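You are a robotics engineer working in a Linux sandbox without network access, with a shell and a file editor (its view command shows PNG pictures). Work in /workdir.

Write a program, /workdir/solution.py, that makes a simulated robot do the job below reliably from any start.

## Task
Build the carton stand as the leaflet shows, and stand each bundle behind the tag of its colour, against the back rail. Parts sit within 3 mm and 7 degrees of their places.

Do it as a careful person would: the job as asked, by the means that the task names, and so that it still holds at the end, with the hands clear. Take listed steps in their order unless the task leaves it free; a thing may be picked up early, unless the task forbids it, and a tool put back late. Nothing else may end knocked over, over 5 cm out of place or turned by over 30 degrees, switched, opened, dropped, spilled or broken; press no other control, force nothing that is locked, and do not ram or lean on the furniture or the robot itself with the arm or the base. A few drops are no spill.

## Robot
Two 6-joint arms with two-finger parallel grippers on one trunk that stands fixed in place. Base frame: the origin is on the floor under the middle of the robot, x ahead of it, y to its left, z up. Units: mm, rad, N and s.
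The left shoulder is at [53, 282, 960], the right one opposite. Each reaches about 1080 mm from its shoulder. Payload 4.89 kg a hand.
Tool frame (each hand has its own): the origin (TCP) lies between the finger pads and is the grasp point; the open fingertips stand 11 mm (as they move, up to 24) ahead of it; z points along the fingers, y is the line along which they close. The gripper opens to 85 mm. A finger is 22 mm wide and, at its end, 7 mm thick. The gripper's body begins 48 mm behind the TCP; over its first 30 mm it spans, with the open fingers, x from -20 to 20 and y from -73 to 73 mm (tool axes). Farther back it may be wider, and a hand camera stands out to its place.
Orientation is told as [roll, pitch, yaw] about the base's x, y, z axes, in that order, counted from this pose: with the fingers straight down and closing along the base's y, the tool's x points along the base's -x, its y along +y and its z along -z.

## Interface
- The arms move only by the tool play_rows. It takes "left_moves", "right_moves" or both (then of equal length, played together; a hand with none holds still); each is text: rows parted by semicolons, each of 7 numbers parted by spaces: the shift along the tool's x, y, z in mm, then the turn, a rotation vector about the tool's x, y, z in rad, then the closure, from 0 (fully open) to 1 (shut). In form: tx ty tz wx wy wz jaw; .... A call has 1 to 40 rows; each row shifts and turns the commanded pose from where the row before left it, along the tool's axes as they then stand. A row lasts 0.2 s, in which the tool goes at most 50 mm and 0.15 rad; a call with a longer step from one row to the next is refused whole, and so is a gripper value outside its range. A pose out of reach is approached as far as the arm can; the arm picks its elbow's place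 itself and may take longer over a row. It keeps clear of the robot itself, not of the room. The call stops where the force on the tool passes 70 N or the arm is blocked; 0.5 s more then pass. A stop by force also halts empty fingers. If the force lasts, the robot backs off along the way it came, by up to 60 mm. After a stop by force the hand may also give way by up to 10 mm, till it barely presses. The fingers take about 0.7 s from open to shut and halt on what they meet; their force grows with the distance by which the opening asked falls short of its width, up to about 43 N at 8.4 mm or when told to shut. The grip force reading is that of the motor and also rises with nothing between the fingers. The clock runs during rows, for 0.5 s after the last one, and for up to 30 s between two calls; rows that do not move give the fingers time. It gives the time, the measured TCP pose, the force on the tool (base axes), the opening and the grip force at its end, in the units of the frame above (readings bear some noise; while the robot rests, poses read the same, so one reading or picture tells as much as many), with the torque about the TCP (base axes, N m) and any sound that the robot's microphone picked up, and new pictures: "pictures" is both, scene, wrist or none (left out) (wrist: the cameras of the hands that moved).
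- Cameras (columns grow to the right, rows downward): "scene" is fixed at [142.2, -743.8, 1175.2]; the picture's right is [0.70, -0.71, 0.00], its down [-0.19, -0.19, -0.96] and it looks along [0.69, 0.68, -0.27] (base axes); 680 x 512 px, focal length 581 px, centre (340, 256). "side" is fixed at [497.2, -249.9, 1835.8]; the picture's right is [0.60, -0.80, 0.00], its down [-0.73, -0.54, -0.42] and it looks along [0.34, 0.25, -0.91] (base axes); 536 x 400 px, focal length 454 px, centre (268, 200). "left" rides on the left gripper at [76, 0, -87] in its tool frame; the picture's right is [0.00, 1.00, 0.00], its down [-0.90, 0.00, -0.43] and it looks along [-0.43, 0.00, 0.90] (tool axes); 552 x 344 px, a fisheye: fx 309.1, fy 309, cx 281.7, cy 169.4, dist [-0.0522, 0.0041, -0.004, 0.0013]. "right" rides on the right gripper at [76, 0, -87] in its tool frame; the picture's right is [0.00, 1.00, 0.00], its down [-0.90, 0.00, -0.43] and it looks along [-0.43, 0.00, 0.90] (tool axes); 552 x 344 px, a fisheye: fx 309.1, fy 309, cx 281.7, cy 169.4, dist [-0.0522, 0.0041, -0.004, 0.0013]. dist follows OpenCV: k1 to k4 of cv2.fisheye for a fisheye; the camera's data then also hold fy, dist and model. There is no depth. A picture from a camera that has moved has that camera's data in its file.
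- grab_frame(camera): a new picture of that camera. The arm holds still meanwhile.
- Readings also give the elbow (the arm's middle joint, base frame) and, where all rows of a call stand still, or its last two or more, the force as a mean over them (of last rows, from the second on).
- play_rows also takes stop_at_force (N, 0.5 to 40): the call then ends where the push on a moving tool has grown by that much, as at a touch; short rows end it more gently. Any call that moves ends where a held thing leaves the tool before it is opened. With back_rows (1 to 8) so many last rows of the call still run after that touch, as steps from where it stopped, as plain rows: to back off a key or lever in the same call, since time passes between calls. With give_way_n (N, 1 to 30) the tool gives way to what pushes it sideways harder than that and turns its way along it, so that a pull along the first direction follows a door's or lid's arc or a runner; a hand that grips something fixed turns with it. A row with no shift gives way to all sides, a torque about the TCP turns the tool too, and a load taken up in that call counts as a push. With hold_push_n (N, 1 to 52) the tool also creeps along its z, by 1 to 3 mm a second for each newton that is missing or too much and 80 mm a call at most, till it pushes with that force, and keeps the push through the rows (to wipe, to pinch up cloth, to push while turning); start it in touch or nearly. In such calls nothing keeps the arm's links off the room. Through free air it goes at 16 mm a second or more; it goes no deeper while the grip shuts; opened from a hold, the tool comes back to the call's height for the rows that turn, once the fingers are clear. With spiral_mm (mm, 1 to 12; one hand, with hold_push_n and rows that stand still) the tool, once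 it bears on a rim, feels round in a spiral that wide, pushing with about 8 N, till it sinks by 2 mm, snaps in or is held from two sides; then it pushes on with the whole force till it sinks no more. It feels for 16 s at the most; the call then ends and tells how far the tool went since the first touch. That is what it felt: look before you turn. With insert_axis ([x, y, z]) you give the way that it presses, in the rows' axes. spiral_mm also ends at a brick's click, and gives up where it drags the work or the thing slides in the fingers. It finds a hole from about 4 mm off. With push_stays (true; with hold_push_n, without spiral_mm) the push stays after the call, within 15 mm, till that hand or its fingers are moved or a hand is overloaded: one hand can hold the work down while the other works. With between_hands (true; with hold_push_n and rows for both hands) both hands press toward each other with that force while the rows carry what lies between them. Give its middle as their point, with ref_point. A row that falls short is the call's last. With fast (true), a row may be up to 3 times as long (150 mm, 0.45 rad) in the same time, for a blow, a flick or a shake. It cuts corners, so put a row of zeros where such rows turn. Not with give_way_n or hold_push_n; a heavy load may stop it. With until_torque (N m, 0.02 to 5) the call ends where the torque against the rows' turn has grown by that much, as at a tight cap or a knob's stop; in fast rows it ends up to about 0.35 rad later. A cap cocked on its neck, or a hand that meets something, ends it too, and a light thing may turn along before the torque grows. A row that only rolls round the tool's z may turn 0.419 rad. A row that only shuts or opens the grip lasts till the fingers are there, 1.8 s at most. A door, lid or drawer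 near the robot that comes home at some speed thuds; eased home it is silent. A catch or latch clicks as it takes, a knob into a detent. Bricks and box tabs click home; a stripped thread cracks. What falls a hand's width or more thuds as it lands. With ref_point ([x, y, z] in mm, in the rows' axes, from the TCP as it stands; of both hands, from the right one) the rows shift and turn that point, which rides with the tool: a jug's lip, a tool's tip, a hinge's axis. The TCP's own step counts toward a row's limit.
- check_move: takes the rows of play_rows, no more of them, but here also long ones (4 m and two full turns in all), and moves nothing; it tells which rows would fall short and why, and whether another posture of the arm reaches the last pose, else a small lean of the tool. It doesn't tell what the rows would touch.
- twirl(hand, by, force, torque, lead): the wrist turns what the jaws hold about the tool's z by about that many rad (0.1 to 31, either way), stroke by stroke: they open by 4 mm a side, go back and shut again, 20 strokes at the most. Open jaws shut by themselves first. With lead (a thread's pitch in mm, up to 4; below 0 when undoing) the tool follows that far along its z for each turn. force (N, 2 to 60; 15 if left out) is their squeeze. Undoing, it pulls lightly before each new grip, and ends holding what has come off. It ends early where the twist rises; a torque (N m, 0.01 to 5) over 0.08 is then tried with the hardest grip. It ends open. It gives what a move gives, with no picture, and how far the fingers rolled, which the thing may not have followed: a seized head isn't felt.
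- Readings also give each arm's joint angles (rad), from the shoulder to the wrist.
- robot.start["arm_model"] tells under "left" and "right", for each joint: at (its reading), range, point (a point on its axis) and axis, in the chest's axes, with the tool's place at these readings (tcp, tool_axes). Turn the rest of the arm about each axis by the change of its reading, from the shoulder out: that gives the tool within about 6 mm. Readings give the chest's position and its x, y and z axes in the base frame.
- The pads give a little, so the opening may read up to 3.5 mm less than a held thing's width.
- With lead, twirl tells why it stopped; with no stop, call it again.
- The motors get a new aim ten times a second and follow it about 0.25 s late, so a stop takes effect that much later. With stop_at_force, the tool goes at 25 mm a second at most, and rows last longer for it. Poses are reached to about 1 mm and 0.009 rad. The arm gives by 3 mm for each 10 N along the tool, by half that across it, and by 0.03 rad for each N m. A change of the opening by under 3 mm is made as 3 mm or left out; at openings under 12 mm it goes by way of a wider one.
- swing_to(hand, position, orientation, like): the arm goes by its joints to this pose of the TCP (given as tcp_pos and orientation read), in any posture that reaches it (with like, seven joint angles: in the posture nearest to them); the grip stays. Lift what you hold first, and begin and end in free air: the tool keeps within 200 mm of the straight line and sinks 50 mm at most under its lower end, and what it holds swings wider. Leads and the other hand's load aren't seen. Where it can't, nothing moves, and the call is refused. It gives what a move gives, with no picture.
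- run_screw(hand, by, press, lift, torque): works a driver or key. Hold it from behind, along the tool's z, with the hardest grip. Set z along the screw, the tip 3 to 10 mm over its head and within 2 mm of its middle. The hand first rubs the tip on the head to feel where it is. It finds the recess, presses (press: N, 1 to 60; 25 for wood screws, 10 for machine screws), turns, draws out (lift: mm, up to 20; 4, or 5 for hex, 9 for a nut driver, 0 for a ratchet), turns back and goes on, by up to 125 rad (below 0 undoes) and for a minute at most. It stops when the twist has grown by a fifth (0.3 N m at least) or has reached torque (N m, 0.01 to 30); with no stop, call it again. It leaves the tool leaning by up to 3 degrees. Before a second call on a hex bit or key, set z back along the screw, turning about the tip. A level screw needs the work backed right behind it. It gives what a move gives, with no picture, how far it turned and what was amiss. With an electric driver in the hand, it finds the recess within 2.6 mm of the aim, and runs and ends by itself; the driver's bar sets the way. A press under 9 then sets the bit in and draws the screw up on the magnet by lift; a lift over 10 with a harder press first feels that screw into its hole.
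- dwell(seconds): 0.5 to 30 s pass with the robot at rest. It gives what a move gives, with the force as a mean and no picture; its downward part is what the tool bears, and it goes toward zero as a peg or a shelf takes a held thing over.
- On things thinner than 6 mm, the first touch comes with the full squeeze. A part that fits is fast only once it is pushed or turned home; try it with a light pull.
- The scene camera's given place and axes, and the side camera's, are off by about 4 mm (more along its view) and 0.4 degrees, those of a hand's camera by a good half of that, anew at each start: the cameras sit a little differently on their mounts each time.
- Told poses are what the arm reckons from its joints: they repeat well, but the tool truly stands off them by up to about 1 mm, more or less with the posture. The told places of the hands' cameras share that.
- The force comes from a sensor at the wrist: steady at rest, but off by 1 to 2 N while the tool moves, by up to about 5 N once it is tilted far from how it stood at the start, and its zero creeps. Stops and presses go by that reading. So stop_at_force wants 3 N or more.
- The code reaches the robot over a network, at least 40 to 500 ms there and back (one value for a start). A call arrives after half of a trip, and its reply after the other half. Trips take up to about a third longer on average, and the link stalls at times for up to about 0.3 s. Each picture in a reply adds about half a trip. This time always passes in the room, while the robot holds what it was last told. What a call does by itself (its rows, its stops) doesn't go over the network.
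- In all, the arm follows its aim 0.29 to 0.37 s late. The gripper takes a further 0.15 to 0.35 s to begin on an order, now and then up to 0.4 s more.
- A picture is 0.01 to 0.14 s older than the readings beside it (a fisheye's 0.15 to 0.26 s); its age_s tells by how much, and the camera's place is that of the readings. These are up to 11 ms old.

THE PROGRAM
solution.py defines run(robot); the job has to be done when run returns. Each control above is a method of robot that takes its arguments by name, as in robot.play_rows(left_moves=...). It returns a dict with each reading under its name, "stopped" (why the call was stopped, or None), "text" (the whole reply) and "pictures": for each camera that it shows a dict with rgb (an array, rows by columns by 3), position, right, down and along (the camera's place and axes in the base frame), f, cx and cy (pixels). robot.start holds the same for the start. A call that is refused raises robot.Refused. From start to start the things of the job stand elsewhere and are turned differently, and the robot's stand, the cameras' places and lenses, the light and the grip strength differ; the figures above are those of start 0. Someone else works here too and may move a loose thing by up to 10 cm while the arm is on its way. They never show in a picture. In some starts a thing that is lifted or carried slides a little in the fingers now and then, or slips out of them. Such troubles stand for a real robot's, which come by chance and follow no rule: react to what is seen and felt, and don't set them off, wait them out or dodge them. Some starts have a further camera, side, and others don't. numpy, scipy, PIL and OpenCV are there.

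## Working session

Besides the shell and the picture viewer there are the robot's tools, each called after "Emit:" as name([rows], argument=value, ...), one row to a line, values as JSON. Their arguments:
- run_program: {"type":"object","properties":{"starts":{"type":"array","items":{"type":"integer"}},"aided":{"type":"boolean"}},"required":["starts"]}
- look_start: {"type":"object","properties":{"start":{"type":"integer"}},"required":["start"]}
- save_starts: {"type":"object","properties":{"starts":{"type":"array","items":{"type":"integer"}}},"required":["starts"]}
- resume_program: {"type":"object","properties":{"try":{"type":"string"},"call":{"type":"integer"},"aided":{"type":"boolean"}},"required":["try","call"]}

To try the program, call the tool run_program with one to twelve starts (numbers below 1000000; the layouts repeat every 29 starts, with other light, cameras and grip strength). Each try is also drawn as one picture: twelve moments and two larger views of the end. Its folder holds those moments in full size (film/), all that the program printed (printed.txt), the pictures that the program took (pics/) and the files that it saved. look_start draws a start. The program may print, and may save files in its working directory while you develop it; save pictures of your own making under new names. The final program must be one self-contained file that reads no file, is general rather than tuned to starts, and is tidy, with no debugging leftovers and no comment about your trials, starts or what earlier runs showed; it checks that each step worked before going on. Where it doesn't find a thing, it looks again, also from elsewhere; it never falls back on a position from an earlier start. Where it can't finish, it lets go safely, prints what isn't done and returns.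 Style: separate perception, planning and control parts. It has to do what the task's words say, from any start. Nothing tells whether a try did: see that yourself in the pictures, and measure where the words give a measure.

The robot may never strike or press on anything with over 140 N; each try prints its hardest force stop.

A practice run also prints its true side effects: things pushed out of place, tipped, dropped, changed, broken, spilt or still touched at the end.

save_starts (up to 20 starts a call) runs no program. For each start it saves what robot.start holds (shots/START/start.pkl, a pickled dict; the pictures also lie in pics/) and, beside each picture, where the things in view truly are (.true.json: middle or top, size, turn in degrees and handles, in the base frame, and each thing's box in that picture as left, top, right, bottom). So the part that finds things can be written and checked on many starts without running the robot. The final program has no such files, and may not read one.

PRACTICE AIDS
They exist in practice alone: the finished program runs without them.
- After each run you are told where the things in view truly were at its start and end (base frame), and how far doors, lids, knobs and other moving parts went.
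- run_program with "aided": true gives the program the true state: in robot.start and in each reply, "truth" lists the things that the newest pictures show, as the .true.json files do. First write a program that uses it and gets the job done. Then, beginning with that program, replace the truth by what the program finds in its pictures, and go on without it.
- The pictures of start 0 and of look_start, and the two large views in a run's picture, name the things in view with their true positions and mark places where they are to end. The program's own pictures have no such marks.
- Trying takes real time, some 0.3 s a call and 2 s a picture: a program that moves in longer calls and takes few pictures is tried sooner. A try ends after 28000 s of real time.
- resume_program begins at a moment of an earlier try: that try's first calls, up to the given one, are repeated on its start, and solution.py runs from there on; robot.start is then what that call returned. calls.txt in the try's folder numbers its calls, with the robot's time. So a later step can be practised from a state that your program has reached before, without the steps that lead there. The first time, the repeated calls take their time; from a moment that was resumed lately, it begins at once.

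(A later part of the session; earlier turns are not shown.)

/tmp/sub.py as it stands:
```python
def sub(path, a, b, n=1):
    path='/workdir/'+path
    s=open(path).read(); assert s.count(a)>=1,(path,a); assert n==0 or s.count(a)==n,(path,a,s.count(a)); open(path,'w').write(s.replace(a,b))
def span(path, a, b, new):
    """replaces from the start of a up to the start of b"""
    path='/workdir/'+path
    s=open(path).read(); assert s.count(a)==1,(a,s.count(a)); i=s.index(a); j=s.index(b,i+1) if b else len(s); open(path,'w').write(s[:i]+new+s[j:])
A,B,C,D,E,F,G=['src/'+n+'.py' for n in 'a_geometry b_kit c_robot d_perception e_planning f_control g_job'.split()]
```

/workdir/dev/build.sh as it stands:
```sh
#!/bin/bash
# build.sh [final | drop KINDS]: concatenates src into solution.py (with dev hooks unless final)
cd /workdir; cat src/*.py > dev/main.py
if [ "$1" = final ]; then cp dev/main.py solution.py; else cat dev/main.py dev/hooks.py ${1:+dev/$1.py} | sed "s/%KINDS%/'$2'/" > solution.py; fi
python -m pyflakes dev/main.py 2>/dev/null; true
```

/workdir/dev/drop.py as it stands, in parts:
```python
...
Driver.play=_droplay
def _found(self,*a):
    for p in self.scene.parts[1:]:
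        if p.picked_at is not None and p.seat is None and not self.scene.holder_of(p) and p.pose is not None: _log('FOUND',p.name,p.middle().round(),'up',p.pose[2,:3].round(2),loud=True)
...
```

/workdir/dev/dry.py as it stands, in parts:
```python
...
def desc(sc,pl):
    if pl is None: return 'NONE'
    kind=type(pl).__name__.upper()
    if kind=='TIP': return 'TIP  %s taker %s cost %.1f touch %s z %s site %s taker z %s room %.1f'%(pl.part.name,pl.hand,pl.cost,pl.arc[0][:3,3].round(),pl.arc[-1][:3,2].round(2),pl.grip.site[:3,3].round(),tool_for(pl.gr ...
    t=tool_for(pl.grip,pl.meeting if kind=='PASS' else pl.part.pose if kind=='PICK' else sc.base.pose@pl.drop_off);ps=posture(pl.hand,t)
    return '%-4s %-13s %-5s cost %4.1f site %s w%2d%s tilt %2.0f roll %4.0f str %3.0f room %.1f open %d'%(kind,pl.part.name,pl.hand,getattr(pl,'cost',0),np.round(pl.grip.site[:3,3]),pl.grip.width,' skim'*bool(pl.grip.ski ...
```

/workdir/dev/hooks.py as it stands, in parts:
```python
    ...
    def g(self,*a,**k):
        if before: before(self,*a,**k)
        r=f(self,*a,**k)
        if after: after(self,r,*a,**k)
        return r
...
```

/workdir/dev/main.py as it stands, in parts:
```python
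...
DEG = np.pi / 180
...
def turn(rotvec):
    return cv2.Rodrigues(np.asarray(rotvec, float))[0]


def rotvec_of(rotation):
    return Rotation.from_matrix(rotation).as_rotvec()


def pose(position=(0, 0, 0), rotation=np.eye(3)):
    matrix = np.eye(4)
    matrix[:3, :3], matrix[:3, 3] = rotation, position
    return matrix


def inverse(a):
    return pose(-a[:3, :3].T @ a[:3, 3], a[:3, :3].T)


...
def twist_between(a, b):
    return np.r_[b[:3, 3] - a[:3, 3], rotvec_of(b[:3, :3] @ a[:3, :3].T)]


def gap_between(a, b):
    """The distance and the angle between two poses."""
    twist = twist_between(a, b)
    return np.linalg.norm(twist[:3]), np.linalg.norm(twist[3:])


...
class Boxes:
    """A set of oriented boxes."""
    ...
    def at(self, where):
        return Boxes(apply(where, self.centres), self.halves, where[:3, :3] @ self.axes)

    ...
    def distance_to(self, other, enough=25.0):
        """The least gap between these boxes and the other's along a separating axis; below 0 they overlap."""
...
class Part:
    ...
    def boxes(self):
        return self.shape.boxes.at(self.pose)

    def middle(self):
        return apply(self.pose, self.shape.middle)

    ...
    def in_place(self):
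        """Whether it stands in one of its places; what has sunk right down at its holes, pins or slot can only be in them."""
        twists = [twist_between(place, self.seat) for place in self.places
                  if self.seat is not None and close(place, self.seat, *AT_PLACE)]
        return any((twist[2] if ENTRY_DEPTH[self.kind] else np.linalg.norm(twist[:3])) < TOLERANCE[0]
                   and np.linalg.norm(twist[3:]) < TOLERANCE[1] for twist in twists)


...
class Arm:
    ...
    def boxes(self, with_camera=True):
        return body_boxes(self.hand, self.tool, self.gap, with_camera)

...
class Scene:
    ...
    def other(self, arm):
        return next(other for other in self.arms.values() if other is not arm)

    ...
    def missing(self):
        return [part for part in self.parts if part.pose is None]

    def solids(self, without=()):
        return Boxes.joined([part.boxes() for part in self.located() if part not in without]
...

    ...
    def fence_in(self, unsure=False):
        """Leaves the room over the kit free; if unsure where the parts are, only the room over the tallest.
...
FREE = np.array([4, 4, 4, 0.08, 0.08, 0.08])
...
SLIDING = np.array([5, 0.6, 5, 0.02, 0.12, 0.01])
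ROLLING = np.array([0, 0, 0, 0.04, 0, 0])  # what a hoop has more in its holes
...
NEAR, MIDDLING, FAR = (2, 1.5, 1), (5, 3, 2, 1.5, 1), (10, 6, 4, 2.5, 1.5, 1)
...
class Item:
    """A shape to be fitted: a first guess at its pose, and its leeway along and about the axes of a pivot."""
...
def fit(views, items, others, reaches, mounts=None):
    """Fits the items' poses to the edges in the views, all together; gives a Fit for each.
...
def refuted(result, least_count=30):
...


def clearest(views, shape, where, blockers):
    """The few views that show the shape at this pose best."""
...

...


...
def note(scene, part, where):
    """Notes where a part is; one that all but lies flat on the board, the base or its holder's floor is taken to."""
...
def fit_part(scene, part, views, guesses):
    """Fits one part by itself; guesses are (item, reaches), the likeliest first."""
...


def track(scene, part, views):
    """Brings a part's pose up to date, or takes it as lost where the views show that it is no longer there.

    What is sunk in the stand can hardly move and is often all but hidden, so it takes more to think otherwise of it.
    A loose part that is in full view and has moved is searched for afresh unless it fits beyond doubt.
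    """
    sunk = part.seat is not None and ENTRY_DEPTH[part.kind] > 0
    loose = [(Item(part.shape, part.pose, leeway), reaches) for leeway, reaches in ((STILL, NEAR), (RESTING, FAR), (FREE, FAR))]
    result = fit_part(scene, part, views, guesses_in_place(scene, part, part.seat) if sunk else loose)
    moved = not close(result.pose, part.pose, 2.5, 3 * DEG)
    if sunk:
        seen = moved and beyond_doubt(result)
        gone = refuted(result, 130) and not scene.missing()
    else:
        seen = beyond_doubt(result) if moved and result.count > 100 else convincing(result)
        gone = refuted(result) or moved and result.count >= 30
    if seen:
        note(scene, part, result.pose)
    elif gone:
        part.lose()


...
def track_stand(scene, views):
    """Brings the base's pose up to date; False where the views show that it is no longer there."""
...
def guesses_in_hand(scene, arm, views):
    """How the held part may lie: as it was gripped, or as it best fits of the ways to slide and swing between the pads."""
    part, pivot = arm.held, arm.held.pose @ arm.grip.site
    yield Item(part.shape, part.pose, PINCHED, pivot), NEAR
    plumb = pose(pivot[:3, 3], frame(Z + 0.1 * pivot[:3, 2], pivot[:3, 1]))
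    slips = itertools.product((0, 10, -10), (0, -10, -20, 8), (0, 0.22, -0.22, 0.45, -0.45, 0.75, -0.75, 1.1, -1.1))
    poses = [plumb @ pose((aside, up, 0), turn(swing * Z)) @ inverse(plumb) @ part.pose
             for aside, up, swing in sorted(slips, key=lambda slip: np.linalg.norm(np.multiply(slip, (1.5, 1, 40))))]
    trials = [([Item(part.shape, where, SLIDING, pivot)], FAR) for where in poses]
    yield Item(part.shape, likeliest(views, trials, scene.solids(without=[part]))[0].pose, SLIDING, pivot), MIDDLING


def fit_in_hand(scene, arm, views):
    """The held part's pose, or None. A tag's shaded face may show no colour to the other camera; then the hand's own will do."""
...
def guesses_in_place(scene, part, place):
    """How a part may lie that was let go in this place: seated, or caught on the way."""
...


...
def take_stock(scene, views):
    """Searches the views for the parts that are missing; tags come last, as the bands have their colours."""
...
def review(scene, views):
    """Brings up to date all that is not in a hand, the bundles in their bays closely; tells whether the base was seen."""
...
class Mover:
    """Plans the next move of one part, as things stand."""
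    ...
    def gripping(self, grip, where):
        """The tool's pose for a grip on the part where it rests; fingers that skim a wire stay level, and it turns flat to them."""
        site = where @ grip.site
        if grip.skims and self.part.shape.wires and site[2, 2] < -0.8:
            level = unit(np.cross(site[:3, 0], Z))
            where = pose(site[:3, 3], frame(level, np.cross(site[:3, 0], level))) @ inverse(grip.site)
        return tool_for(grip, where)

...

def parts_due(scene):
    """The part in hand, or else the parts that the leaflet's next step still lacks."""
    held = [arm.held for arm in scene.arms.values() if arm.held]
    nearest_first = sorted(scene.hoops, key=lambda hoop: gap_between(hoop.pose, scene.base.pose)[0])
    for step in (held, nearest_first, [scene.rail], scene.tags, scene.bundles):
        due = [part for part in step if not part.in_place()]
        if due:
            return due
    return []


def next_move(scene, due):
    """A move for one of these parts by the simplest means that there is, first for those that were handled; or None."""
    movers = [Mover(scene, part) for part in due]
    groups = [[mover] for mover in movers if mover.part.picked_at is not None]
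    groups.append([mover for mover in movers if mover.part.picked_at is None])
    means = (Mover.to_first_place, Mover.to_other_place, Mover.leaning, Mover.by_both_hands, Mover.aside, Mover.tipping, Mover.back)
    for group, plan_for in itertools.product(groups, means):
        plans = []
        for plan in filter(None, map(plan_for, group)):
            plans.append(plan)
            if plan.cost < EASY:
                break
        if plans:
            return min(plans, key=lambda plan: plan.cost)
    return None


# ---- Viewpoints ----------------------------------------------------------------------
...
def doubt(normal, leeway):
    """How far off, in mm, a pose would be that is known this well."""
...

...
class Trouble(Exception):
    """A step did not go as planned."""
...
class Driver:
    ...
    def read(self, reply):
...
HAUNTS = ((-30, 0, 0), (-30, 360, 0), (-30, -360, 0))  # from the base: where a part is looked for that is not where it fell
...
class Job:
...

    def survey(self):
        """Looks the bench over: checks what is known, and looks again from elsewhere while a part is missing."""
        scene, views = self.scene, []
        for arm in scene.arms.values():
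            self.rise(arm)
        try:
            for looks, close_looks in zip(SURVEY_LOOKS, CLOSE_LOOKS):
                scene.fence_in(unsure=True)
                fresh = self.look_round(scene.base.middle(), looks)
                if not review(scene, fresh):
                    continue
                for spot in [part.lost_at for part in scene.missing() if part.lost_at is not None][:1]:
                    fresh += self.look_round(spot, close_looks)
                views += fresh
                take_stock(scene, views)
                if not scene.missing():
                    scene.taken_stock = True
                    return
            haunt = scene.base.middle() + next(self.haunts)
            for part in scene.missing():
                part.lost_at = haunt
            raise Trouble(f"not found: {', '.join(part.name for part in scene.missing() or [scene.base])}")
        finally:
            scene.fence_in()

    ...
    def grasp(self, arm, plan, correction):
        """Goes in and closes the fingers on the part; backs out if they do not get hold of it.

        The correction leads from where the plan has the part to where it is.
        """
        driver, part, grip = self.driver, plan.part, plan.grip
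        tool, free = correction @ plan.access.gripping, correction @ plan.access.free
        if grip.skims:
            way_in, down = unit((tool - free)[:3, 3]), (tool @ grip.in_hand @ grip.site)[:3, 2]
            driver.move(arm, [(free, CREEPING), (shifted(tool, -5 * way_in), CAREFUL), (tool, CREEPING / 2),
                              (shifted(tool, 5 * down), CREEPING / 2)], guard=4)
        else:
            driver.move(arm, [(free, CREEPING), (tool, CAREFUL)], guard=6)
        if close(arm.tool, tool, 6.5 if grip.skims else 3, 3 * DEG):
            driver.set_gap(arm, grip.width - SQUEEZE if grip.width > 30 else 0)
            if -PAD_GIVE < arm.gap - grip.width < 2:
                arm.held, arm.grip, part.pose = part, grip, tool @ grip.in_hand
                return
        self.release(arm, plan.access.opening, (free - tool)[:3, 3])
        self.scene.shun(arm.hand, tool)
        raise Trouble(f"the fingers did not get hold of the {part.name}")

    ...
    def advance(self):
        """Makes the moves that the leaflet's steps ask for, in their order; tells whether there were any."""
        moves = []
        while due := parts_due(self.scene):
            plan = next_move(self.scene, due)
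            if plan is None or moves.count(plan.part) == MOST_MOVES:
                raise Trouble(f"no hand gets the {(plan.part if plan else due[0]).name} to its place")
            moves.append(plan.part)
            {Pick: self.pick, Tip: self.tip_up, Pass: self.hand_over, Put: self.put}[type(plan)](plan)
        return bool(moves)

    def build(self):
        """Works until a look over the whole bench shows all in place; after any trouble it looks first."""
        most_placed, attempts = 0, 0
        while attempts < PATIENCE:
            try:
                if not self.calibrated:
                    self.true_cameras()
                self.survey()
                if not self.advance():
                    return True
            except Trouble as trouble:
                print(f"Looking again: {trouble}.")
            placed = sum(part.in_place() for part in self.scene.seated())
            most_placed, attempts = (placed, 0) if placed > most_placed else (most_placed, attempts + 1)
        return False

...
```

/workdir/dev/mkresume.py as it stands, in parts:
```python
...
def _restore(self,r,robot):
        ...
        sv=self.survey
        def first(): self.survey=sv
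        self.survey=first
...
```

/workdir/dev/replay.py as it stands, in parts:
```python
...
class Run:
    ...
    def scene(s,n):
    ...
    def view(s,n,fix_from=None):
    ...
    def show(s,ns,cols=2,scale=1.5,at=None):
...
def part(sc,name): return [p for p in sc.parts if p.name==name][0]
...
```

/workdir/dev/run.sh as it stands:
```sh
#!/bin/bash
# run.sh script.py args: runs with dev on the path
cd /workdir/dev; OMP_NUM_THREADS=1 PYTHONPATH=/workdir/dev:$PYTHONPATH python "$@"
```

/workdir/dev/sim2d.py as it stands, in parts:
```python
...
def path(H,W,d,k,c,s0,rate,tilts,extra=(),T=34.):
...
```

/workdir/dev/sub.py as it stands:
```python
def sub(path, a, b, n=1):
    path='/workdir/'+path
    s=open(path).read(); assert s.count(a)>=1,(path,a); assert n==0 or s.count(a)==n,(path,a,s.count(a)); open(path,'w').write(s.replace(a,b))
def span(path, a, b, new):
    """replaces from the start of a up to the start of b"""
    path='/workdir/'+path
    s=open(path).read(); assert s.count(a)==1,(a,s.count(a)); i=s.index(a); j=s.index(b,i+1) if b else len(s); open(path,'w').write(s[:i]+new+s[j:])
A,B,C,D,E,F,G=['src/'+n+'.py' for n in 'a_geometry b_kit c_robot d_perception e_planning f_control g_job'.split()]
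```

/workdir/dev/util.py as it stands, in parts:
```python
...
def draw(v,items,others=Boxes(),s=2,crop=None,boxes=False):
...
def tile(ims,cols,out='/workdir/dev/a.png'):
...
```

View /workdir/dev/a.png

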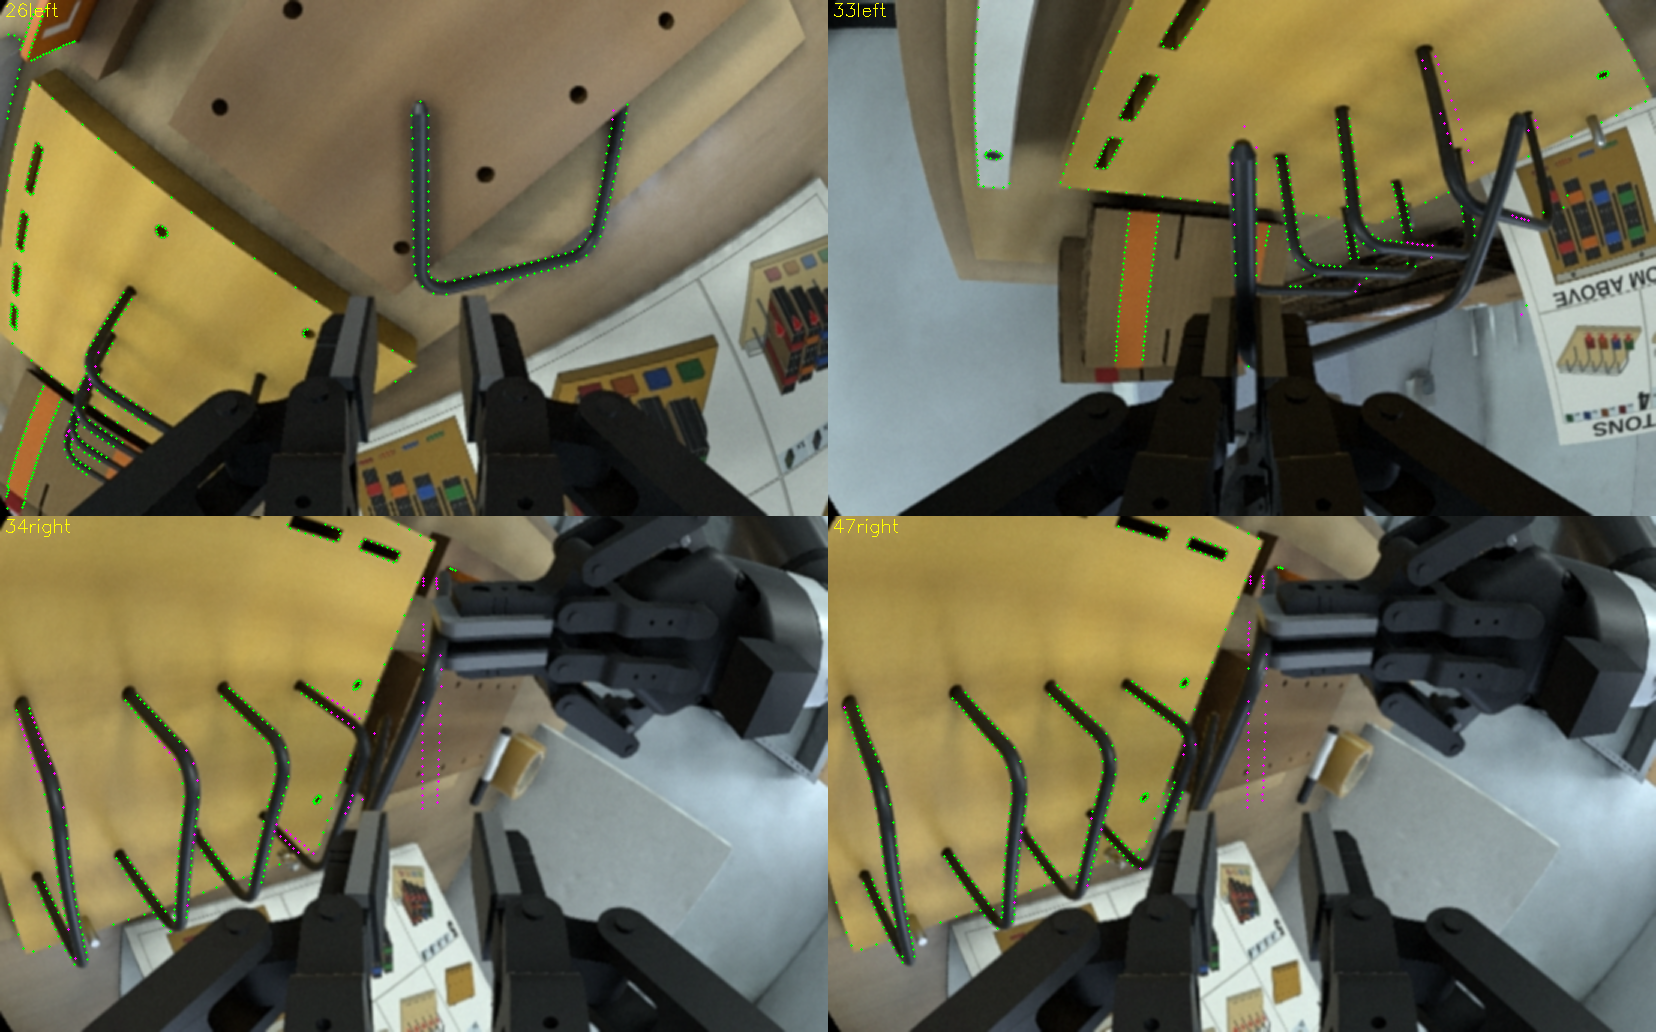

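```bash
cd /workdir; cat > /tmp/p.py <<'EOF'
from sub import *
sub(G,'''                arm.held, arm.grip, part.pose = part, grip, tool @ grip.in_hand
''','''                arm.held, arm.grip = part, grip._replace(in_hand=inverse(tool) @ part.pose)
''')
sub(E,'''fingers that skim a wire stay level, and it turns flat to them."""''','''fingers that skim a wire stay level, however it is rolled."""''')
sub(D,'''    """How the held part may lie: as it was gripped, or as it best fits of the ways to slide and swing between the pads."""
''','''    """How the held part may lie: as it was gripped, or as it best fits of the ways to slide, swing and roll between the pads."""
''')
sub(D,'''    trials = [([Item(part.shape, where, SLIDING, pivot)], FAR) for where in poses]
''','''    trials = [([Item(part.shape, where, SLIDING, pivot)], FAR) for where in poses]
    for roll in (0.2, -0.2, 0.4, -0.4, 0.6, -0.6) if part.shape.wires and arm.grip.skims else ():
        rolled = pivot @ pose(rotation=turn(roll * X)) @ inverse(pivot) @ part.pose
        trials.append(([Item(part.shape, rolled, SLIDING + 3 * ROLLING, pivot)], FAR))
''')
span(E,'def parts_due(scene):','    means = (Mover','''def parts_due(scene):
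    """The part in hand, or else the parts that the leaflet's next step still lacks, nearest first."""
    held = [arm.held for arm in scene.arms.values() if arm.held]
    nearest_first = sorted(scene.hoops, key=lambda hoop: 0 if hoop.pose is None else gap_between(hoop.pose, scene.base.pose)[0])
    for step in (held, nearest_first, [scene.rail], scene.tags, scene.bundles):
        due = [part for part in step if not part.in_place()]
        if due:
            return due
    return []


def rests_on(part, other):
    """Whether the part leans or lies with its broad side on the other."""
    broadside = part.pose[:3, 1]
    fallen = part.boxes().at(pose(-6 * np.sign(broadside[2]) * broadside))
    return part is not other and abs(broadside[2]) > 0.05 and fallen.distance_to(other.boxes()) < 0


def next_move(scene, due):
    """A move for one of these parts by the simplest means that there is, or None.

    Those that were handled come first, and those that another rests on come last.
    """
    beneath, groups = [part for part in due if any(rests_on(other, part) for other in due)], []
    for parts in ([part for part in due if part not in beneath], beneath):
        groups += [[Mover(scene, part)] for part in parts if part.picked_at is not None]
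        groups.append([Mover(scene, part) for part in parts if part.picked_at is None])
''')
sub(E,"still lacks, nearest first.","still lacks.")
sub(G,'''    def survey(self):
        """Looks the bench over: checks what is known, and looks again from elsewhere while a part is missing."""
''','''    def survey(self, insisting):
        """Looks the bench over: checks what is known, and looks again from elsewhere while a part is missing.

        Unless insisting, it makes do without a part that was found before, which may now lie under another.
        """
''')
sub(G,'''            raise Trouble(f"not found: {', '.join(part.name for part in scene.missing() or [scene.base])}")
''','''            if insisting or not views or not scene.taken_stock:
                raise Trouble(f"not found: {', '.join(part.name for part in scene.missing() or [scene.base])}")
''')
sub(G,'''            plan = next_move(self.scene, due)
''','''            plan = next_move(self.scene, [part for part in due if part.pose is not None])
''')
sub(G,'''                self.survey()
''','''                self.survey(insisting=attempts < len(HAUNTS))
''')
EOF
cd dev; ./run.sh /tmp/p.py; sed -i 's/def first(): self.survey=sv/def first(**k): self.survey=sv/' mkresume.py; sed -i 's/^def _found(self,\*a):/def _found(self,*a,**k):/' drop.py; ./build.sh drop none
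cat > /tmp/t.py <<'EOF'
from replay import *
import time
r=Run('051_start207')
for a,b in ((33,34),(46,47)):
    sc=r.scene(b);arm=sc.arms['left'];vs=[r.view(a),r.view(b)]
    t=time.time();p0=arm.held.pose;seen=fit_in_hand(sc,arm,vs);print(None if seen is None else (twist_between(p0,seen)*[1,1,1,57,57,57]).round(1),time.time()-t)
ks=[k for k in sorted(r.snaps) if 215<k<275];print(ks)
for k in ks:
    sc=r.scene(k);print(k,[p.name for p in sc.parts[1:] if not p.in_place()],[a.held.name for a in sc.arms.values() if a.held])
EOF
./run.sh /tmp/t.py; grep -E "PICK|PUT|NONE" ../runs/051_start207/log.txt | grep -E "bundle|NONE" | cut -c1-150;  grep -E "PART .* bundle" ../runs/051_start207/log.txt | head -24 | tail -8
```

```text
None 3.785738945007324
None 3.873427152633667
[216, 223, 224, 229, 230, 233, 240, 241, 247, 248, 251, 254, 261, 262, 268, 269, 272, 274]
216 ['red tag', 'green bundle', 'blue bundle', 'orange bundle', 'red bundle'] []
223 ['red tag', 'green bundle', 'blue bundle', 'orange bundle', 'red bundle'] ['red tag']
224 ['red tag', 'green bundle', 'blue bundle', 'orange bundle', 'red bundle'] ['red tag']
229 ['red tag', 'green bundle', 'blue bundle', 'orange bundle', 'red bundle'] []
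230 ['red tag', 'green bundle', 'blue bundle', 'orange bundle', 'red bundle'] []
233 ['green bundle', 'blue bundle', 'orange bundle', 'red bundle'] []
240 ['green bundle', 'blue bundle', 'orange bundle', 'red bundle'] ['red bundle']
241 ['green bundle', 'blue bundle', 'orange bundle', 'red bundle'] ['red bundle']
247 ['green bundle', 'blue bundle', 'orange bundle', 'red bundle'] []
248 ['green bundle', 'blue bundle', 'orange bundle', 'red bundle'] []
251 ['green bundle', 'blue bundle', 'orange bundle'] []
254 ['green bundle', 'blue bundle', 'orange bundle'] []
261 ['green bundle', 'blue bundle', 'orange bundle'] ['blue bundle']
262 ['green bundle', 'blue bundle', 'orange bundle'] ['blue bundle']
268 ['green bundle', 'blue bundle', 'orange bundle'] []
269 ['green bundle', 'blue bundle', 'orange bundle'] []
272 ['green bundle', 'orange bundle'] []
274 ['green bundle', 'orange bundle'] []
[230  1246s] PICK red bundle    right cost  2.8 site [  0.   0. 123.] w34 tilt 10 roll   -9 str 694 room 9.0 open 52 at [ 888. -389.  892.] cpu 2.8
[236  1270s] PUT  red bundle    right cost  1.4 site [  0.   0. 123.] w34 tilt 10 roll    7 str 754 room 9.0 open 52 lean 0 cpu 0.0
[248  1297s] PICK blue bundle   right cost  3.2 site [ 0.  0. 97.] w34 tilt 20 roll  -13 str 646 room 9.0 open 52 at [ 887. -455.  865.] cpu 0.5
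[251  1303s] PICK blue bundle   right cost  3.2 site [ 0.  0. 97.] w34 tilt 20 roll  -14 str 646 room 9.0 open 52 at [ 886. -463.  865.] cpu 0.5
[257  1313s] PUT  blue bundle   right cost  1.6 site [ 0.  0. 97.] w34 tilt 20 roll   14 str 762 room 9.0 open 52 lean 0 cpu 0.0
[269  1343s] NONE cpu 3.6
[ 85   887s] PART green bundle [ 887.62 -320.93  763.93   -0.22   31.87 -174.26]  
[ 85   887s] PART blue bundle [ 891.16 -454.78  757.07   -0.      0.      1.23]  
[ 85   887s] PART orange bundle [ 885.82 -264.64  765.09   29.07    0.49    1.9 ]  
[ 85   887s] PART red bundle [ 889.97 -389.27  757.07   -0.     -0.      1.45]  
[159  1088s] PART green bundle [ 887.63 -320.97  763.93   -0.19   31.81 -174.16]  
[159  1088s] PART blue bundle [ 891.14 -454.79  757.07   -0.     -0.      1.15]  
[159  1088s] PART orange bundle [ 885.99 -264.56  765.1    29.14    0.45    1.85]  
[159  1088s] PART red bundle [ 890.07 -389.2   757.07   -0.     -0.      1.4 ]  
```

```bash
cd /workdir/dev; cat > /tmp/t.py <<'EOF'
from replay import *
r=Run('051_start207')
sc=r.scene(34);arm=sc.arms['left'];vs=[r.view(33),r.view(34)];p=arm.held;pivot=p.pose@arm.grip.site
print(arm.grip.skims,(inverse(arm.tool)@pivot).round(2))
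best=None
for roll in (0.2,-0.2,0.3,-0.3,0.4,-0.4,0.6,-0.6):
    rolled=pivot@pose(rotation=turn(roll*X))@inverse(pivot)@p.pose
    for lw in (SLIDING+3*ROLLING,FREE):
        f=fit(vs,[Item(p.shape,rolled,lw,pivot)],sc.solids(without=[p]),FAR)[0]
        d=inverse(pivot)@f.pose@arm.grip.site
        print(roll,'%.2f'%f.support,f.count,d[:3,3].round(1),(rotvec_of(d[:3,:3])/DEG).round(1))
        if best is None or f.support>best.support: best=f
tile([draw(v,[(p.shape,best.pose)],Boxes(),s=1.5) for v in vs],2)
EOF
./run.sh /tmp/t.py
```

```text
True [[-0.98 -0.    0.17  2.02]
 [-0.   -1.   -0.    0.  ]
 [ 0.17  0.    0.98 24.71]
 [ 0.    0.    0.    1.  ]]
0.2 0.36 92 [3.3 0.  0.2] [12.7  1.3 -1.2]
0.2 0.44 95 [ 3.4 -0.4 -0.1] [12.5  1.6 -2. ]
-0.2 0.51 97 [-0.1  0.1 -1.8] [-14.6  -5.6  -1. ]
-0.2 0.57 92 [ 0.6 -0.1 -1. ] [-14.2  -4.6  -1.1]
0.3 0.45 87 [ 2.6 -0.  -2.6] [16.7  2.9 -1.2]
0.3 0.36 95 [ 2.8 -1.7 -1.7] [17.8  1.9 -4. ]
-0.3 0.84 129 [ 0.7 -0.1 -2.2] [-19.2  -4.3  -0.9]
-0.3 0.83 131 [ 0.7 -0.2 -2.1] [-19.1  -4.3  -1. ]
0.4 0.34 96 [4.2 0.2 1.9] [25.9  0.7 -0. ]
0.4 0.36 99 [4.1 0.7 1.9] [25.6  0.9  0.1]
-0.4 0.51 119 [ 4.2 -0.2  0.7] [-22.7   1.3  -0.2]
-0.4 0.57 122 [ 4.1 -0.7  0.7] [-22.7   1.5  -1. ]
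0.6 0.40 78 [3.8 0.1 0.3] [36.5  1.3 -0.4]
0.6 0.42 72 [ 3.6  0.4 -0.2] [35.9  1.6 -0. ]
-0.6 0.37 103 [ 2.6 -0.1 -1.6] [-35.4   0.2  -0.3]
-0.6 0.40 103 [ 2.6 -0.4 -1.6] [-35.4   0.4  -0.8]
```

View /workdir/dev/a.png

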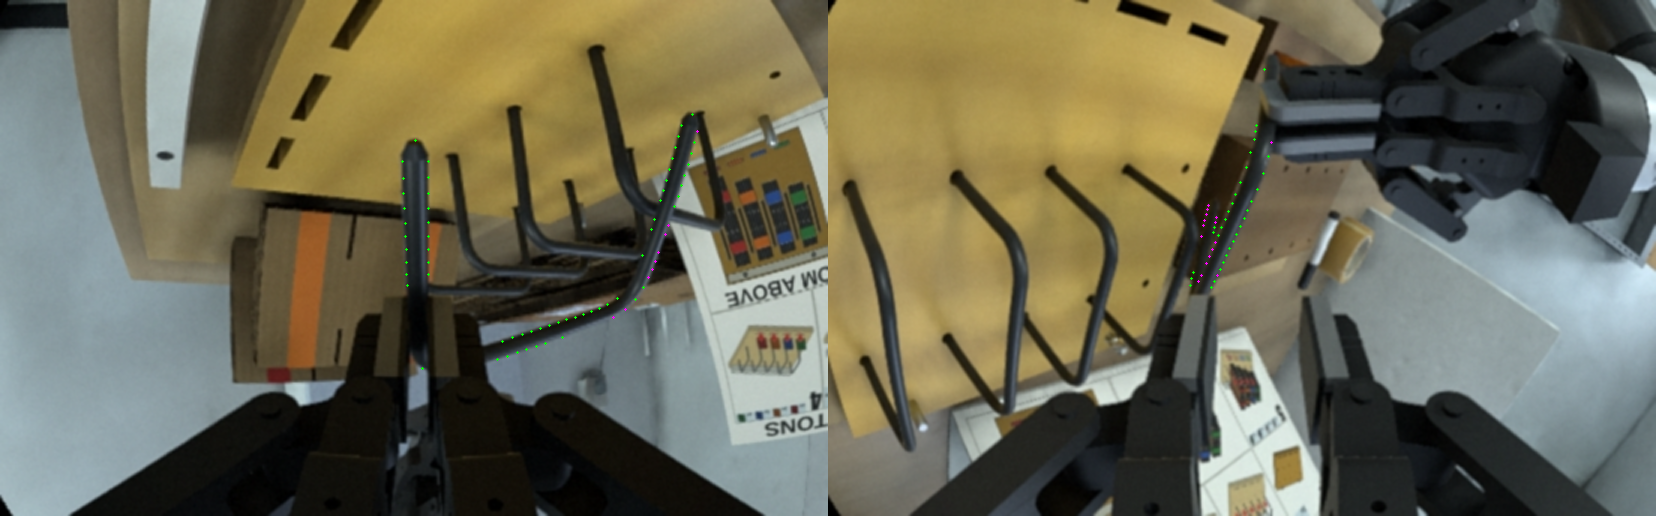

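```bash
cd /workdir/dev; cat > /tmp/p.py <<'EOF'
from sub import *
sub(D,"for roll in (0.2, -0.2, 0.4, -0.4, 0.6, -0.6) if","for roll in np.linspace(-0.6, 0.6, 13) if")
EOF
./run.sh /tmp/p.py; ./build.sh drop none
cat > /tmp/t.py <<'EOF'
from replay import *
from dry import desc
import time
r=Run('051_start207')
for a,b in ((33,34),(46,47)):
    sc=r.scene(b);arm=sc.arms['left'];vs=[r.view(a),r.view(b)]
    t=time.time();p0=arm.held.pose;seen=fit_in_hand(sc,arm,vs);print(None if seen is None else (twist_between(p0,seen)*[1,1,1,57,57,57]).round(1),time.time()-t)
sc=r.scene(233)
print([(a.name,b.name) for a in sc.bundles for b in sc.bundles if rests_on(a,b)])
for _ in range(12):
    due=parts_due(sc)
    if not due: break
    t=time.time();pl=next_move(sc,due);print(desc(sc,pl)[:125],round(time.time()-t,1))
    if pl is None: break
    q,arm=pl.part,sc.arms[pl.hand]
    if type(pl) is Pick: arm.held,arm.grip=q,pl.grip;q.picked_at,q.seat,q.goal=q.pose,None,pl.place
    elif type(pl) is Pass: sc.other(arm).held=None;arm.held,arm.grip=q,pl.grip;q.pose=pl.meeting
    else: arm.held=None;note(sc,q,sc.base.pose@pl.drop_off)
EOF
./run.sh /tmp/t.py
```

```text
[  0.5  -5.1  -7.1  -3.5  15.6 -11.2] 3.901616334915161
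[  0.2  -4.7  -6.8  -3.2  15.7 -11. ] 4.02495265007019
[('green bundle', 'red bundle'), ('orange bundle', 'green bundle')]
PICK red bundle    right cost  2.8 site [  0.   0. 123.] w34 tilt 10 roll   -9 str 694 room 9.0 open 52 at [ 888. -389.  892. 5.1
PUT  red bundle    right cost  1.4 site [  0.   0. 123.] w34 tilt 10 roll    7 str 754 room 9.0 open 52 lean 0 0.0
PICK blue bundle   right cost  3.2 site [ 0.  0. 97.] w34 tilt 20 roll  -13 str 646 room 9.0 open 52 at [ 887. -455.  865.] 0.1
PUT  blue bundle   right cost  1.6 site [ 0.  0. 97.] w34 tilt 20 roll   14 str 762 room 9.0 open 52 lean 0 0.0
NONE 2.9
```

```bash
cd /workdir/dev; sed -n '545,549p' ../runs/051_start207/calls.txt; ./run.sh fake.py 5 2>&1 | tail -1; ./build.sh drop none; ./run.sh mkresume.py 051_start207 269
```

```text
545 1342.8 s play_rows
546 1342.9 s grab_frame
547 1343.1 s grab_frame
548 1348.9 s play_rows
549 1351.2 s play_rows
5 True sim 615 calls 197 pics 93 parks 11 cpu 26 slow 2.7 []
```

Emit:
resume_program(try="051_start207", call=547)

```text
start 207: the program ran to its end; ended at 1681 s after 168 calls; force stops 0; side effects: none; picture: runs/052_start207/film.png
truly, at the start (base frame, mm): stand base middle [893.0, -82.0, 778.0], turned -89.0 degrees; wire hoop middle [906.0, 279.0, 805.0], turned -89.0 degrees; wire hoop middle [906.0, 234.0, 805.0], turned -89.0 degrees; wire hoop middle [907.0, 189.0, 805.0], turned -89.0 degrees; wire hoop middle [908.0, 144.0, 805.0], turned -89.0 degrees; wire hoop middle [909.0, 99.0, 805.0], turned -89.0 degrees; back rail middle [728.0, -85.0, 772.0], turned -89.0 degrees; green size tag middle [778.0, 153.0, 787.0], turned -89.0 degrees; green-banded bundle middle [888.0, -323.0, 808.0], turned -89.0 degrees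; blue size tag middle [775.0, 281.0, 787.0], turned -89.0 degrees; blue-banded bundle middle [891.0, -455.0, 813.0], turned -89.0 degrees; orange size tag middle [780.0, 89.0, 787.0], turned -89.0 degrees; orange-banded bundle middle [887.0, -257.0, 819.0], turned -89.0 degrees; red size tag middle [777.0, 217.0, 787.0], turned -89.0 degrees; red-banded bundle middle [890.0, -389.0, 826.0], turned -89.0 degrees; tag holder middle [778.0, 185.0, 767.0], turned -89.0 degrees
truly, at the end (base frame, mm): stand base middle [893.0, -82.0, 778.0], turned -89.0 degrees; wire hoop middle [916.0, 24.0, 803.0], turned -89.0 degrees; wire hoop middle [918.0, -27.0, 803.0], turned 91.0 degrees; wire hoop middle [918.0, -84.0, 803.0], turned -89.0 degrees; wire hoop middle [920.0, -184.0, 803.0], turned -89.0 degrees; wire hoop middle [920.0, -132.0, 803.0], turned 91.0 degrees; back rail middle [1005.0, -80.0, 794.0], turned -89.0 degrees; green size tag middle [786.0, -2.0, 792.0], turned -89.0 degrees; green-banded bundle middle [889.0, -391.0, 775.0], turned -99.0 degrees; blue size tag middle [787.0, -58.0, 785.0], turned -89.0 degrees; blue-banded bundle middle [923.0, -55.0, 835.0], turned -89.0 degrees; orange size tag middle [788.0, -110.0, 785.0], turned -89.0 degrees; orange-banded bundle middle [886.0, -312.0, 798.0], turned -89.0 degrees; red size tag middle [789.0, -162.0, 785.0], turned -88.0 degrees; red-banded bundle middle [905.0, -159.0, 848.0], turned -89.0 degrees
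truly, parts that move: flat cup carton second long base flap turns from 90 (shut) to 0 (open) degrees: 0 at the start, 0 to 0 on the way, 0 at the end; flat sock carton first long base flap turns from 90 (shut) to 0 (open) degrees: 0 at the start, 0 to 0 on the way, 0 at the end
[ 39] NONE cpu 2.1
Looking again: no hand gets the green bundle to its place.
[ 60] FOUND red tag [775. 217. 786.] up [-0.  0.  1.]
[ 77] NONE cpu 1.8
Looking again: no hand gets the green bundle to its place.
[ 90] NONE cpu 1.9
Looking again: no hand gets the green bundle to its place.
[102] NONE cpu 1.8
Looking again: no hand gets the green bundle to its place.
[114] NONE cpu 2.0
Looking again: no hand gets the green bundle to its place.
[142] NONE cpu 1.8
Looking again: no hand gets the green bundle to its place.
[154] NONE cpu 1.9
Looking again: no hand gets the green bundle to its place.
[166] NONE cpu 1.9
Looking again: no hand gets the green bundle to its place.
Not done: green bundle, orange bundle.
[168] END cpu 62 clock 1681
```

```bash
cd /workdir/dev; cat > /tmp/t.py <<'EOF'
from replay import *
r=Run('052_start207')
ks=sorted(r.snaps);print(ks)
for group in ([k for k in ks if 77<k<=90],[k for k in ks if 142<k<=154]):
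    sc=r.scene(group[-1]);vs=[r.view(k) for k in group]
    for p in sc.tags+sc.hoops+[sc.rail]:
        if p.seat is None: continue
        res=fit_part(sc,p,vs,guesses_in_place(sc,p,p.seat))
        print(group[0],p.name,'%.2f'%res.support,res.count,(twist_between(p.pose,res.pose)*[1,1,1,57,57,57]).round(1))
p=sc.tags[0];best=clearest(vs,p.shape,p.pose,sc.solids(without=[p]));print([v.n for v in best])
r.show([v.n for v in best])
EOF
./run.sh /tmp/t.py
```

```text
[1, 2, 4, 6, 8, 10, 12, 14, 16, 18, 20, 22, 31, 32, 38, 39, 42, 44, 46, 48, 50, 52, 54, 56, 58, 60, 63, 70, 71, 76, 77, 80, 82, 84, 86, 88, 90, 92, 94, 96, 98, 100, 102, 104, 106, 108, 110, 112, 114, 116, 118, 120, 122, 124, 126, 134, 135, 141, 142, 144, 146, 148, 150, 152, 154, 156, 158, 160, 162, 164, 166]
80 green tag 0.77 122 [ 3.   5.1 -1.7  7.3 -1.8 -9. ]
80 blue tag 0.93 159 [-0.  -0.1  0.1 -0.  -0.   0. ]
80 orange tag 0.98 201 [ 0.2 -0.4  0.2  0.1  0.2 -0.5]
80 red tag 0.98 170 [ 0.2 -0.2 -0.   0.1 -0.   0.2]
80 hoop 1 0.59 208 [ 0.2 -0.6  0.2 -0.3 -0.2  0. ]
80 hoop 2 0.73 98 [ 0.5 -0.7  0.  -0.1  0.1  0.1]
80 hoop 3 0.85 105 [-0.3 -0.5 -0.3 -0.1 -0.2 -0. ]
80 hoop 4 0.91 132 [ 0.5 -0.3 -0.1 -0.2 -0.1  0.2]
80 hoop 5 0.88 287 [ 0.6 -0.7 -0.3 -2.5 -0.2 -0.2]
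80 back rail 0.92 95 [ 0.2 -0.8  0.1  0.1  0.   0. ]
144 green tag 0.75 122 [ 3.3  6.7 -1.4  8.8 -2.2 -8.3]
144 blue tag 0.94 160 [ 0.1  0.5  0.1 -0.1  0.  -0. ]
144 orange tag 0.99 208 [ 0.3  0.1  0.3 -0.   0.3 -0.4]
144 red tag 0.98 168 [ 0.3  0.3 -0.  -0.   0.1 -0.1]
144 hoop 1 0.56 210 [ 0.4 -0.3  0.1 -0.4 -0.2  0.1]
144 hoop 2 0.75 100 [ 0.4 -0.   0.1  0.   0.2  0. ]
144 hoop 3 0.93 95 [-0.1 -0.2 -0.2 -0.2 -0.2  0.1]
144 hoop 4 0.84 127 [ 0.7  0.3 -0.2 -0.2  0.1  0. ]
144 hoop 5 0.88 290 [ 0.5  0.  -0.4 -2.4 -0.1 -0.2]
144 back rail 0.90 94 [-0.  -0.1 -0.   0.1  0.  -0. ]
[154, 152, 144, 150]
```

View /workdir/dev/a.png

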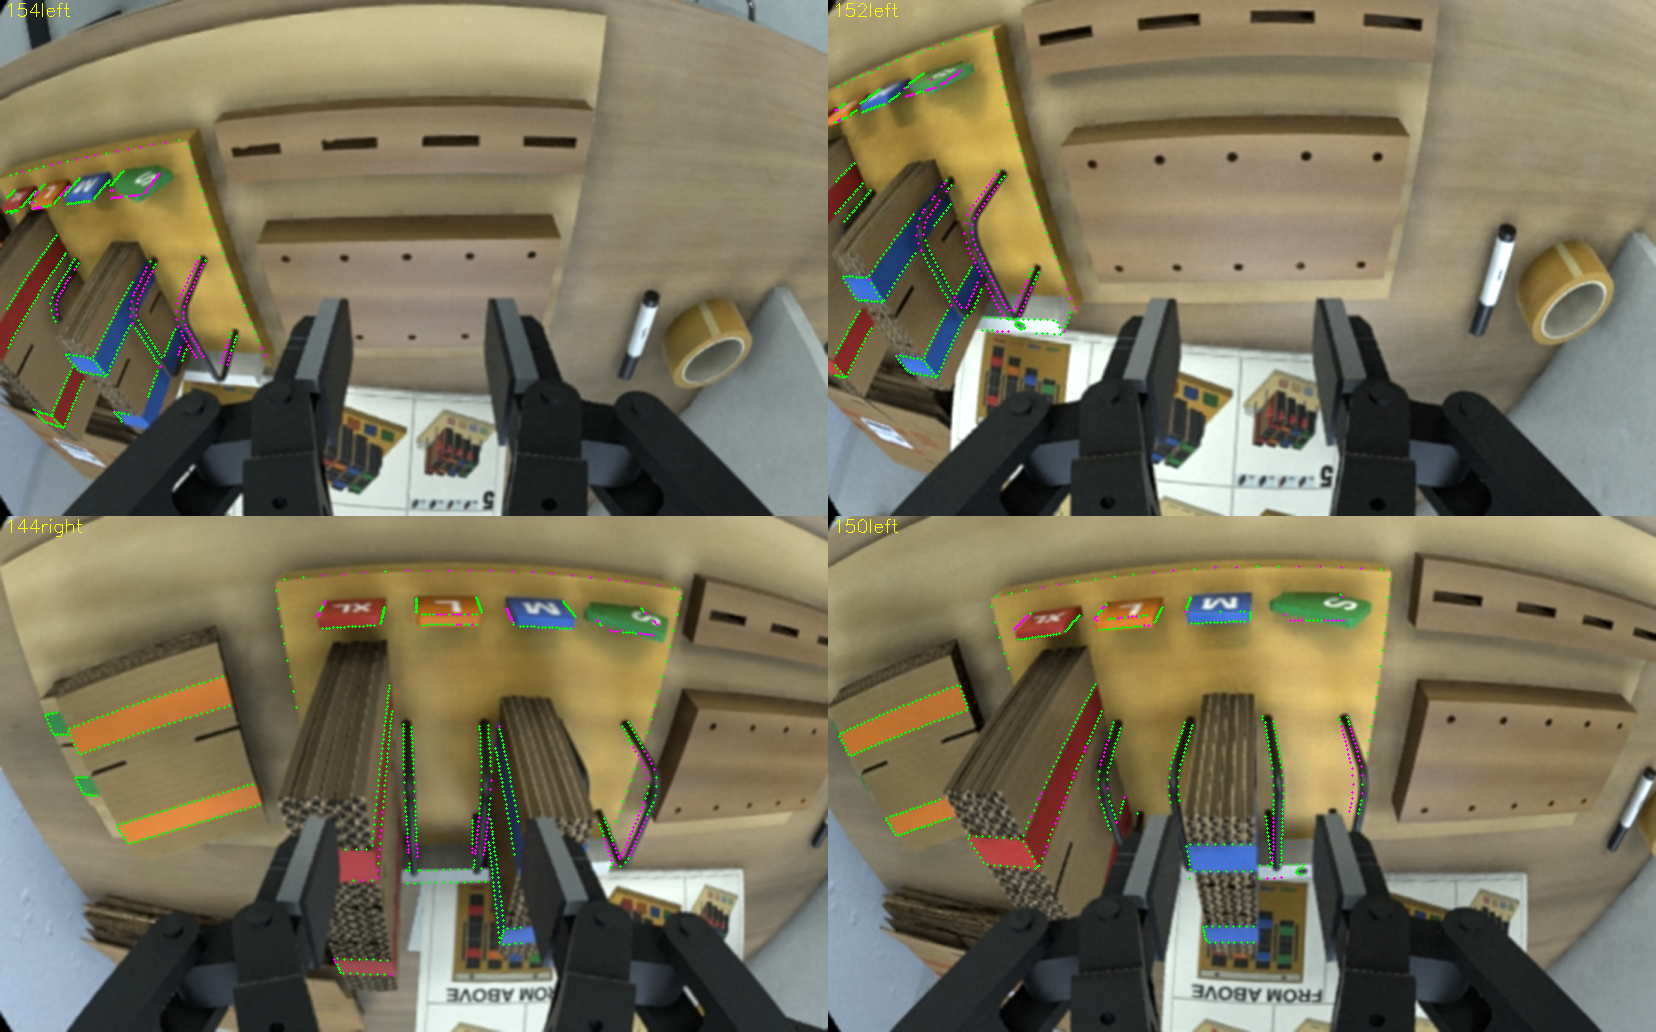

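```bash
cd /workdir/dev; cat > /tmp/t.py <<'EOF'
from replay import *
import os
dirs=sorted(d for d in glob.glob('/workdir/runs/*') if os.path.basename(d)[:3] in ('019','020','021','041','042','043','045','048') and os.path.exists(d+'/snaps.pkl'))
for d in dirs[int(sys.argv[1])::2]:
    if 'The stand is built' not in open(d+'/printed.txt').read(): continue
    r=Run(os.path.basename(d));ks=sorted(r.snaps)[-6:]
    try: sc=r.scene(ks[-1]);vs=[r.view(k) for k in ks]
    except Exception as e: print(d,e);continue
    track_stand(sc,vs)
    for p in sc.tags+sc.hoops+[sc.rail]:
        if p.seat is None: continue
        res=fit_part(sc,p,vs,guesses_in_place(sc,p,p.seat));g=gap_between(p.pose,res.pose)
        print(os.path.basename(d),p.kind,p.shape.tint,'%.2f %d %.1f %.1f'%(res.support,res.count,g[0],g[1]/DEG),flush=True)
EOF
./run.sh /tmp/t.py 0 > /tmp/s0.txt 2>&1 & ./run.sh /tmp/t.py 1 > /tmp/s1.txt 2>&1; wait; cat /tmp/s0.txt /tmp/s1.txt > /tmp/s.txt; python - <<'EOF'
import numpy as np
rows=[l.split() for l in open('/tmp/s.txt') if len(l.split())==7]
print(len(rows))
for kind in ('tag','hoop','rail'):
    a=np.array([list(map(float,r[3:])) for r in rows if r[1]==kind])
    print(kind,len(a),'sup pct',np.percentile(a[:,0],[0,1,5,25,50]).round(2),'count',np.percentile(a[:,1],[0,5,50,100]),'dist',np.percentile(a[:,2],[50,95,99,100]),'ang',np.percentile(a[:,3],[50,95,99,100]))
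    for r in rows:
        if r[1]==kind and (float(r[5])>2.5 or float(r[6])>3) and (kind!='hoop' or int(r[4])>100): print('   moved',*r)
EOF
```

```text
780
tag 312 sup pct [0.85 0.88 0.91 0.95 0.97] count [131. 165. 200. 232.] dist [0.4   0.8   1.089 1.3  ] ang [0.2   0.445 0.5   1.5  ]
hoop 390 sup pct [0.   0.   0.   0.69 0.79] count [  0.    0.   64.5 351. ] dist [0.3   3.355 4.744 6.4  ] ang [0.4   5.    5.811 6.7  ]
   moved 020_start48 hoop dark 0.79 108 5.2 1.2
   moved 019_start29 hoop dark 0.74 102 5.1 0.7
   moved 021_start53 hoop dark 0.75 224 2.8 1.3
   moved 041_start69 hoop dark 0.80 218 2.9 2.9
   moved 043_start87 hoop dark 0.79 105 5.7 3.8
   moved 048_start205 hoop dark 0.77 175 3.5 1.8
rail 78 sup pct [0.89 0.9  0.93 0.97 0.97] count [ 30.  34.  39. 233.] dist [0.4   1.415 1.7   1.7  ] ang [0.2   1.215 1.561 2.1  ]
```

```bash
cd /workdir/dev; cat > /tmp/p.py <<'EOF'
from sub import *
sub(D,'''    What is sunk in the stand can hardly move and is often all but hidden, so it takes more to think otherwise of it.
    A loose part that is in full view and has moved is searched for afresh unless it fits beyond doubt.
''','''    What is sunk in the stand can hardly move and is often all but hidden, so it takes more to think otherwise of it.
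    A tag or a loose part that is in full view and has moved is searched for afresh unless it fits beyond doubt.
''')
sub(D,'''        gone = refuted(result, 130) and not scene.missing()
''','''        askew = part.kind == "tag" and result.count > 100 and (moved or result.support < 0.8)
        gone = (askew or refuted(result, 130)) and not scene.missing()
''')
EOF
./run.sh /tmp/p.py; ./build.sh drop none
cat > /tmp/t.py <<'EOF'
from replay import *
from dry import desc
r=Run('052_start207')
ks=sorted(r.snaps);group=[k for k in ks if 142<k<=166]
sc=r.scene(154);vs=[r.view(k) for k in group]
for v in vs: v.scene=sc
review(sc,vs[:6]);print([p.name for p in sc.missing()])
take_stock(sc,vs);p=sc.tags[0];print(p.pose is not None and p.middle(),p.pose is not None and p.pose[2,:3],p.seat is not None)
sc.fence_in()
for _ in range(4):
    due=parts_due(sc)
    if due[0].kind!='tag': break
    pl=next_move(sc,due);print(desc(sc,pl)[:125])
    if pl is None: break
    q,arm=pl.part,sc.arms[pl.hand]
    if type(pl) is Pick: arm.held,arm.grip=q,pl.grip;q.picked_at,q.seat,q.goal=q.pose,None,pl.place
    elif type(pl) is Pass: sc.other(arm).held=None;arm.held,arm.grip=q,pl.grip;q.pose=pl.meeting
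    else: arm.held=None;note(sc,q,sc.base.pose@pl.drop_off)
EOF
./run.sh /tmp/t.py
```

```text
['green tag']
[785.84  -0.72 790.62] [ 0.01 -0.85  0.52] False
PICK green tag     left  cost  8.9 site [ 0.  0. 41.] w 6 tilt  8 roll   71 str 706 room 7.3 open 24 at [785.  15. 812.]
PUT  green tag     left  cost  7.1 site [ 0.  0. 41.] w 6 tilt 50 roll -104 str 646 room 5.5 open 24 lean 0
```

```bash
cd /workdir/dev; (./run.sh fake.py 7 2>&1 | tail -1) & (./run.sh fake.py 12 2>&1 | tail -1); wait; rm -rf ../old/src_053; cp -r ../src ../old/src_053; ./build.sh drop 'hoop*'
```

```text
12 True sim 625 calls 198 pics 93 parks 9 cpu 25 slow 2.8 []
7 True sim 584 calls 195 pics 93 parks 8 cpu 25 slow 2.4 []
```

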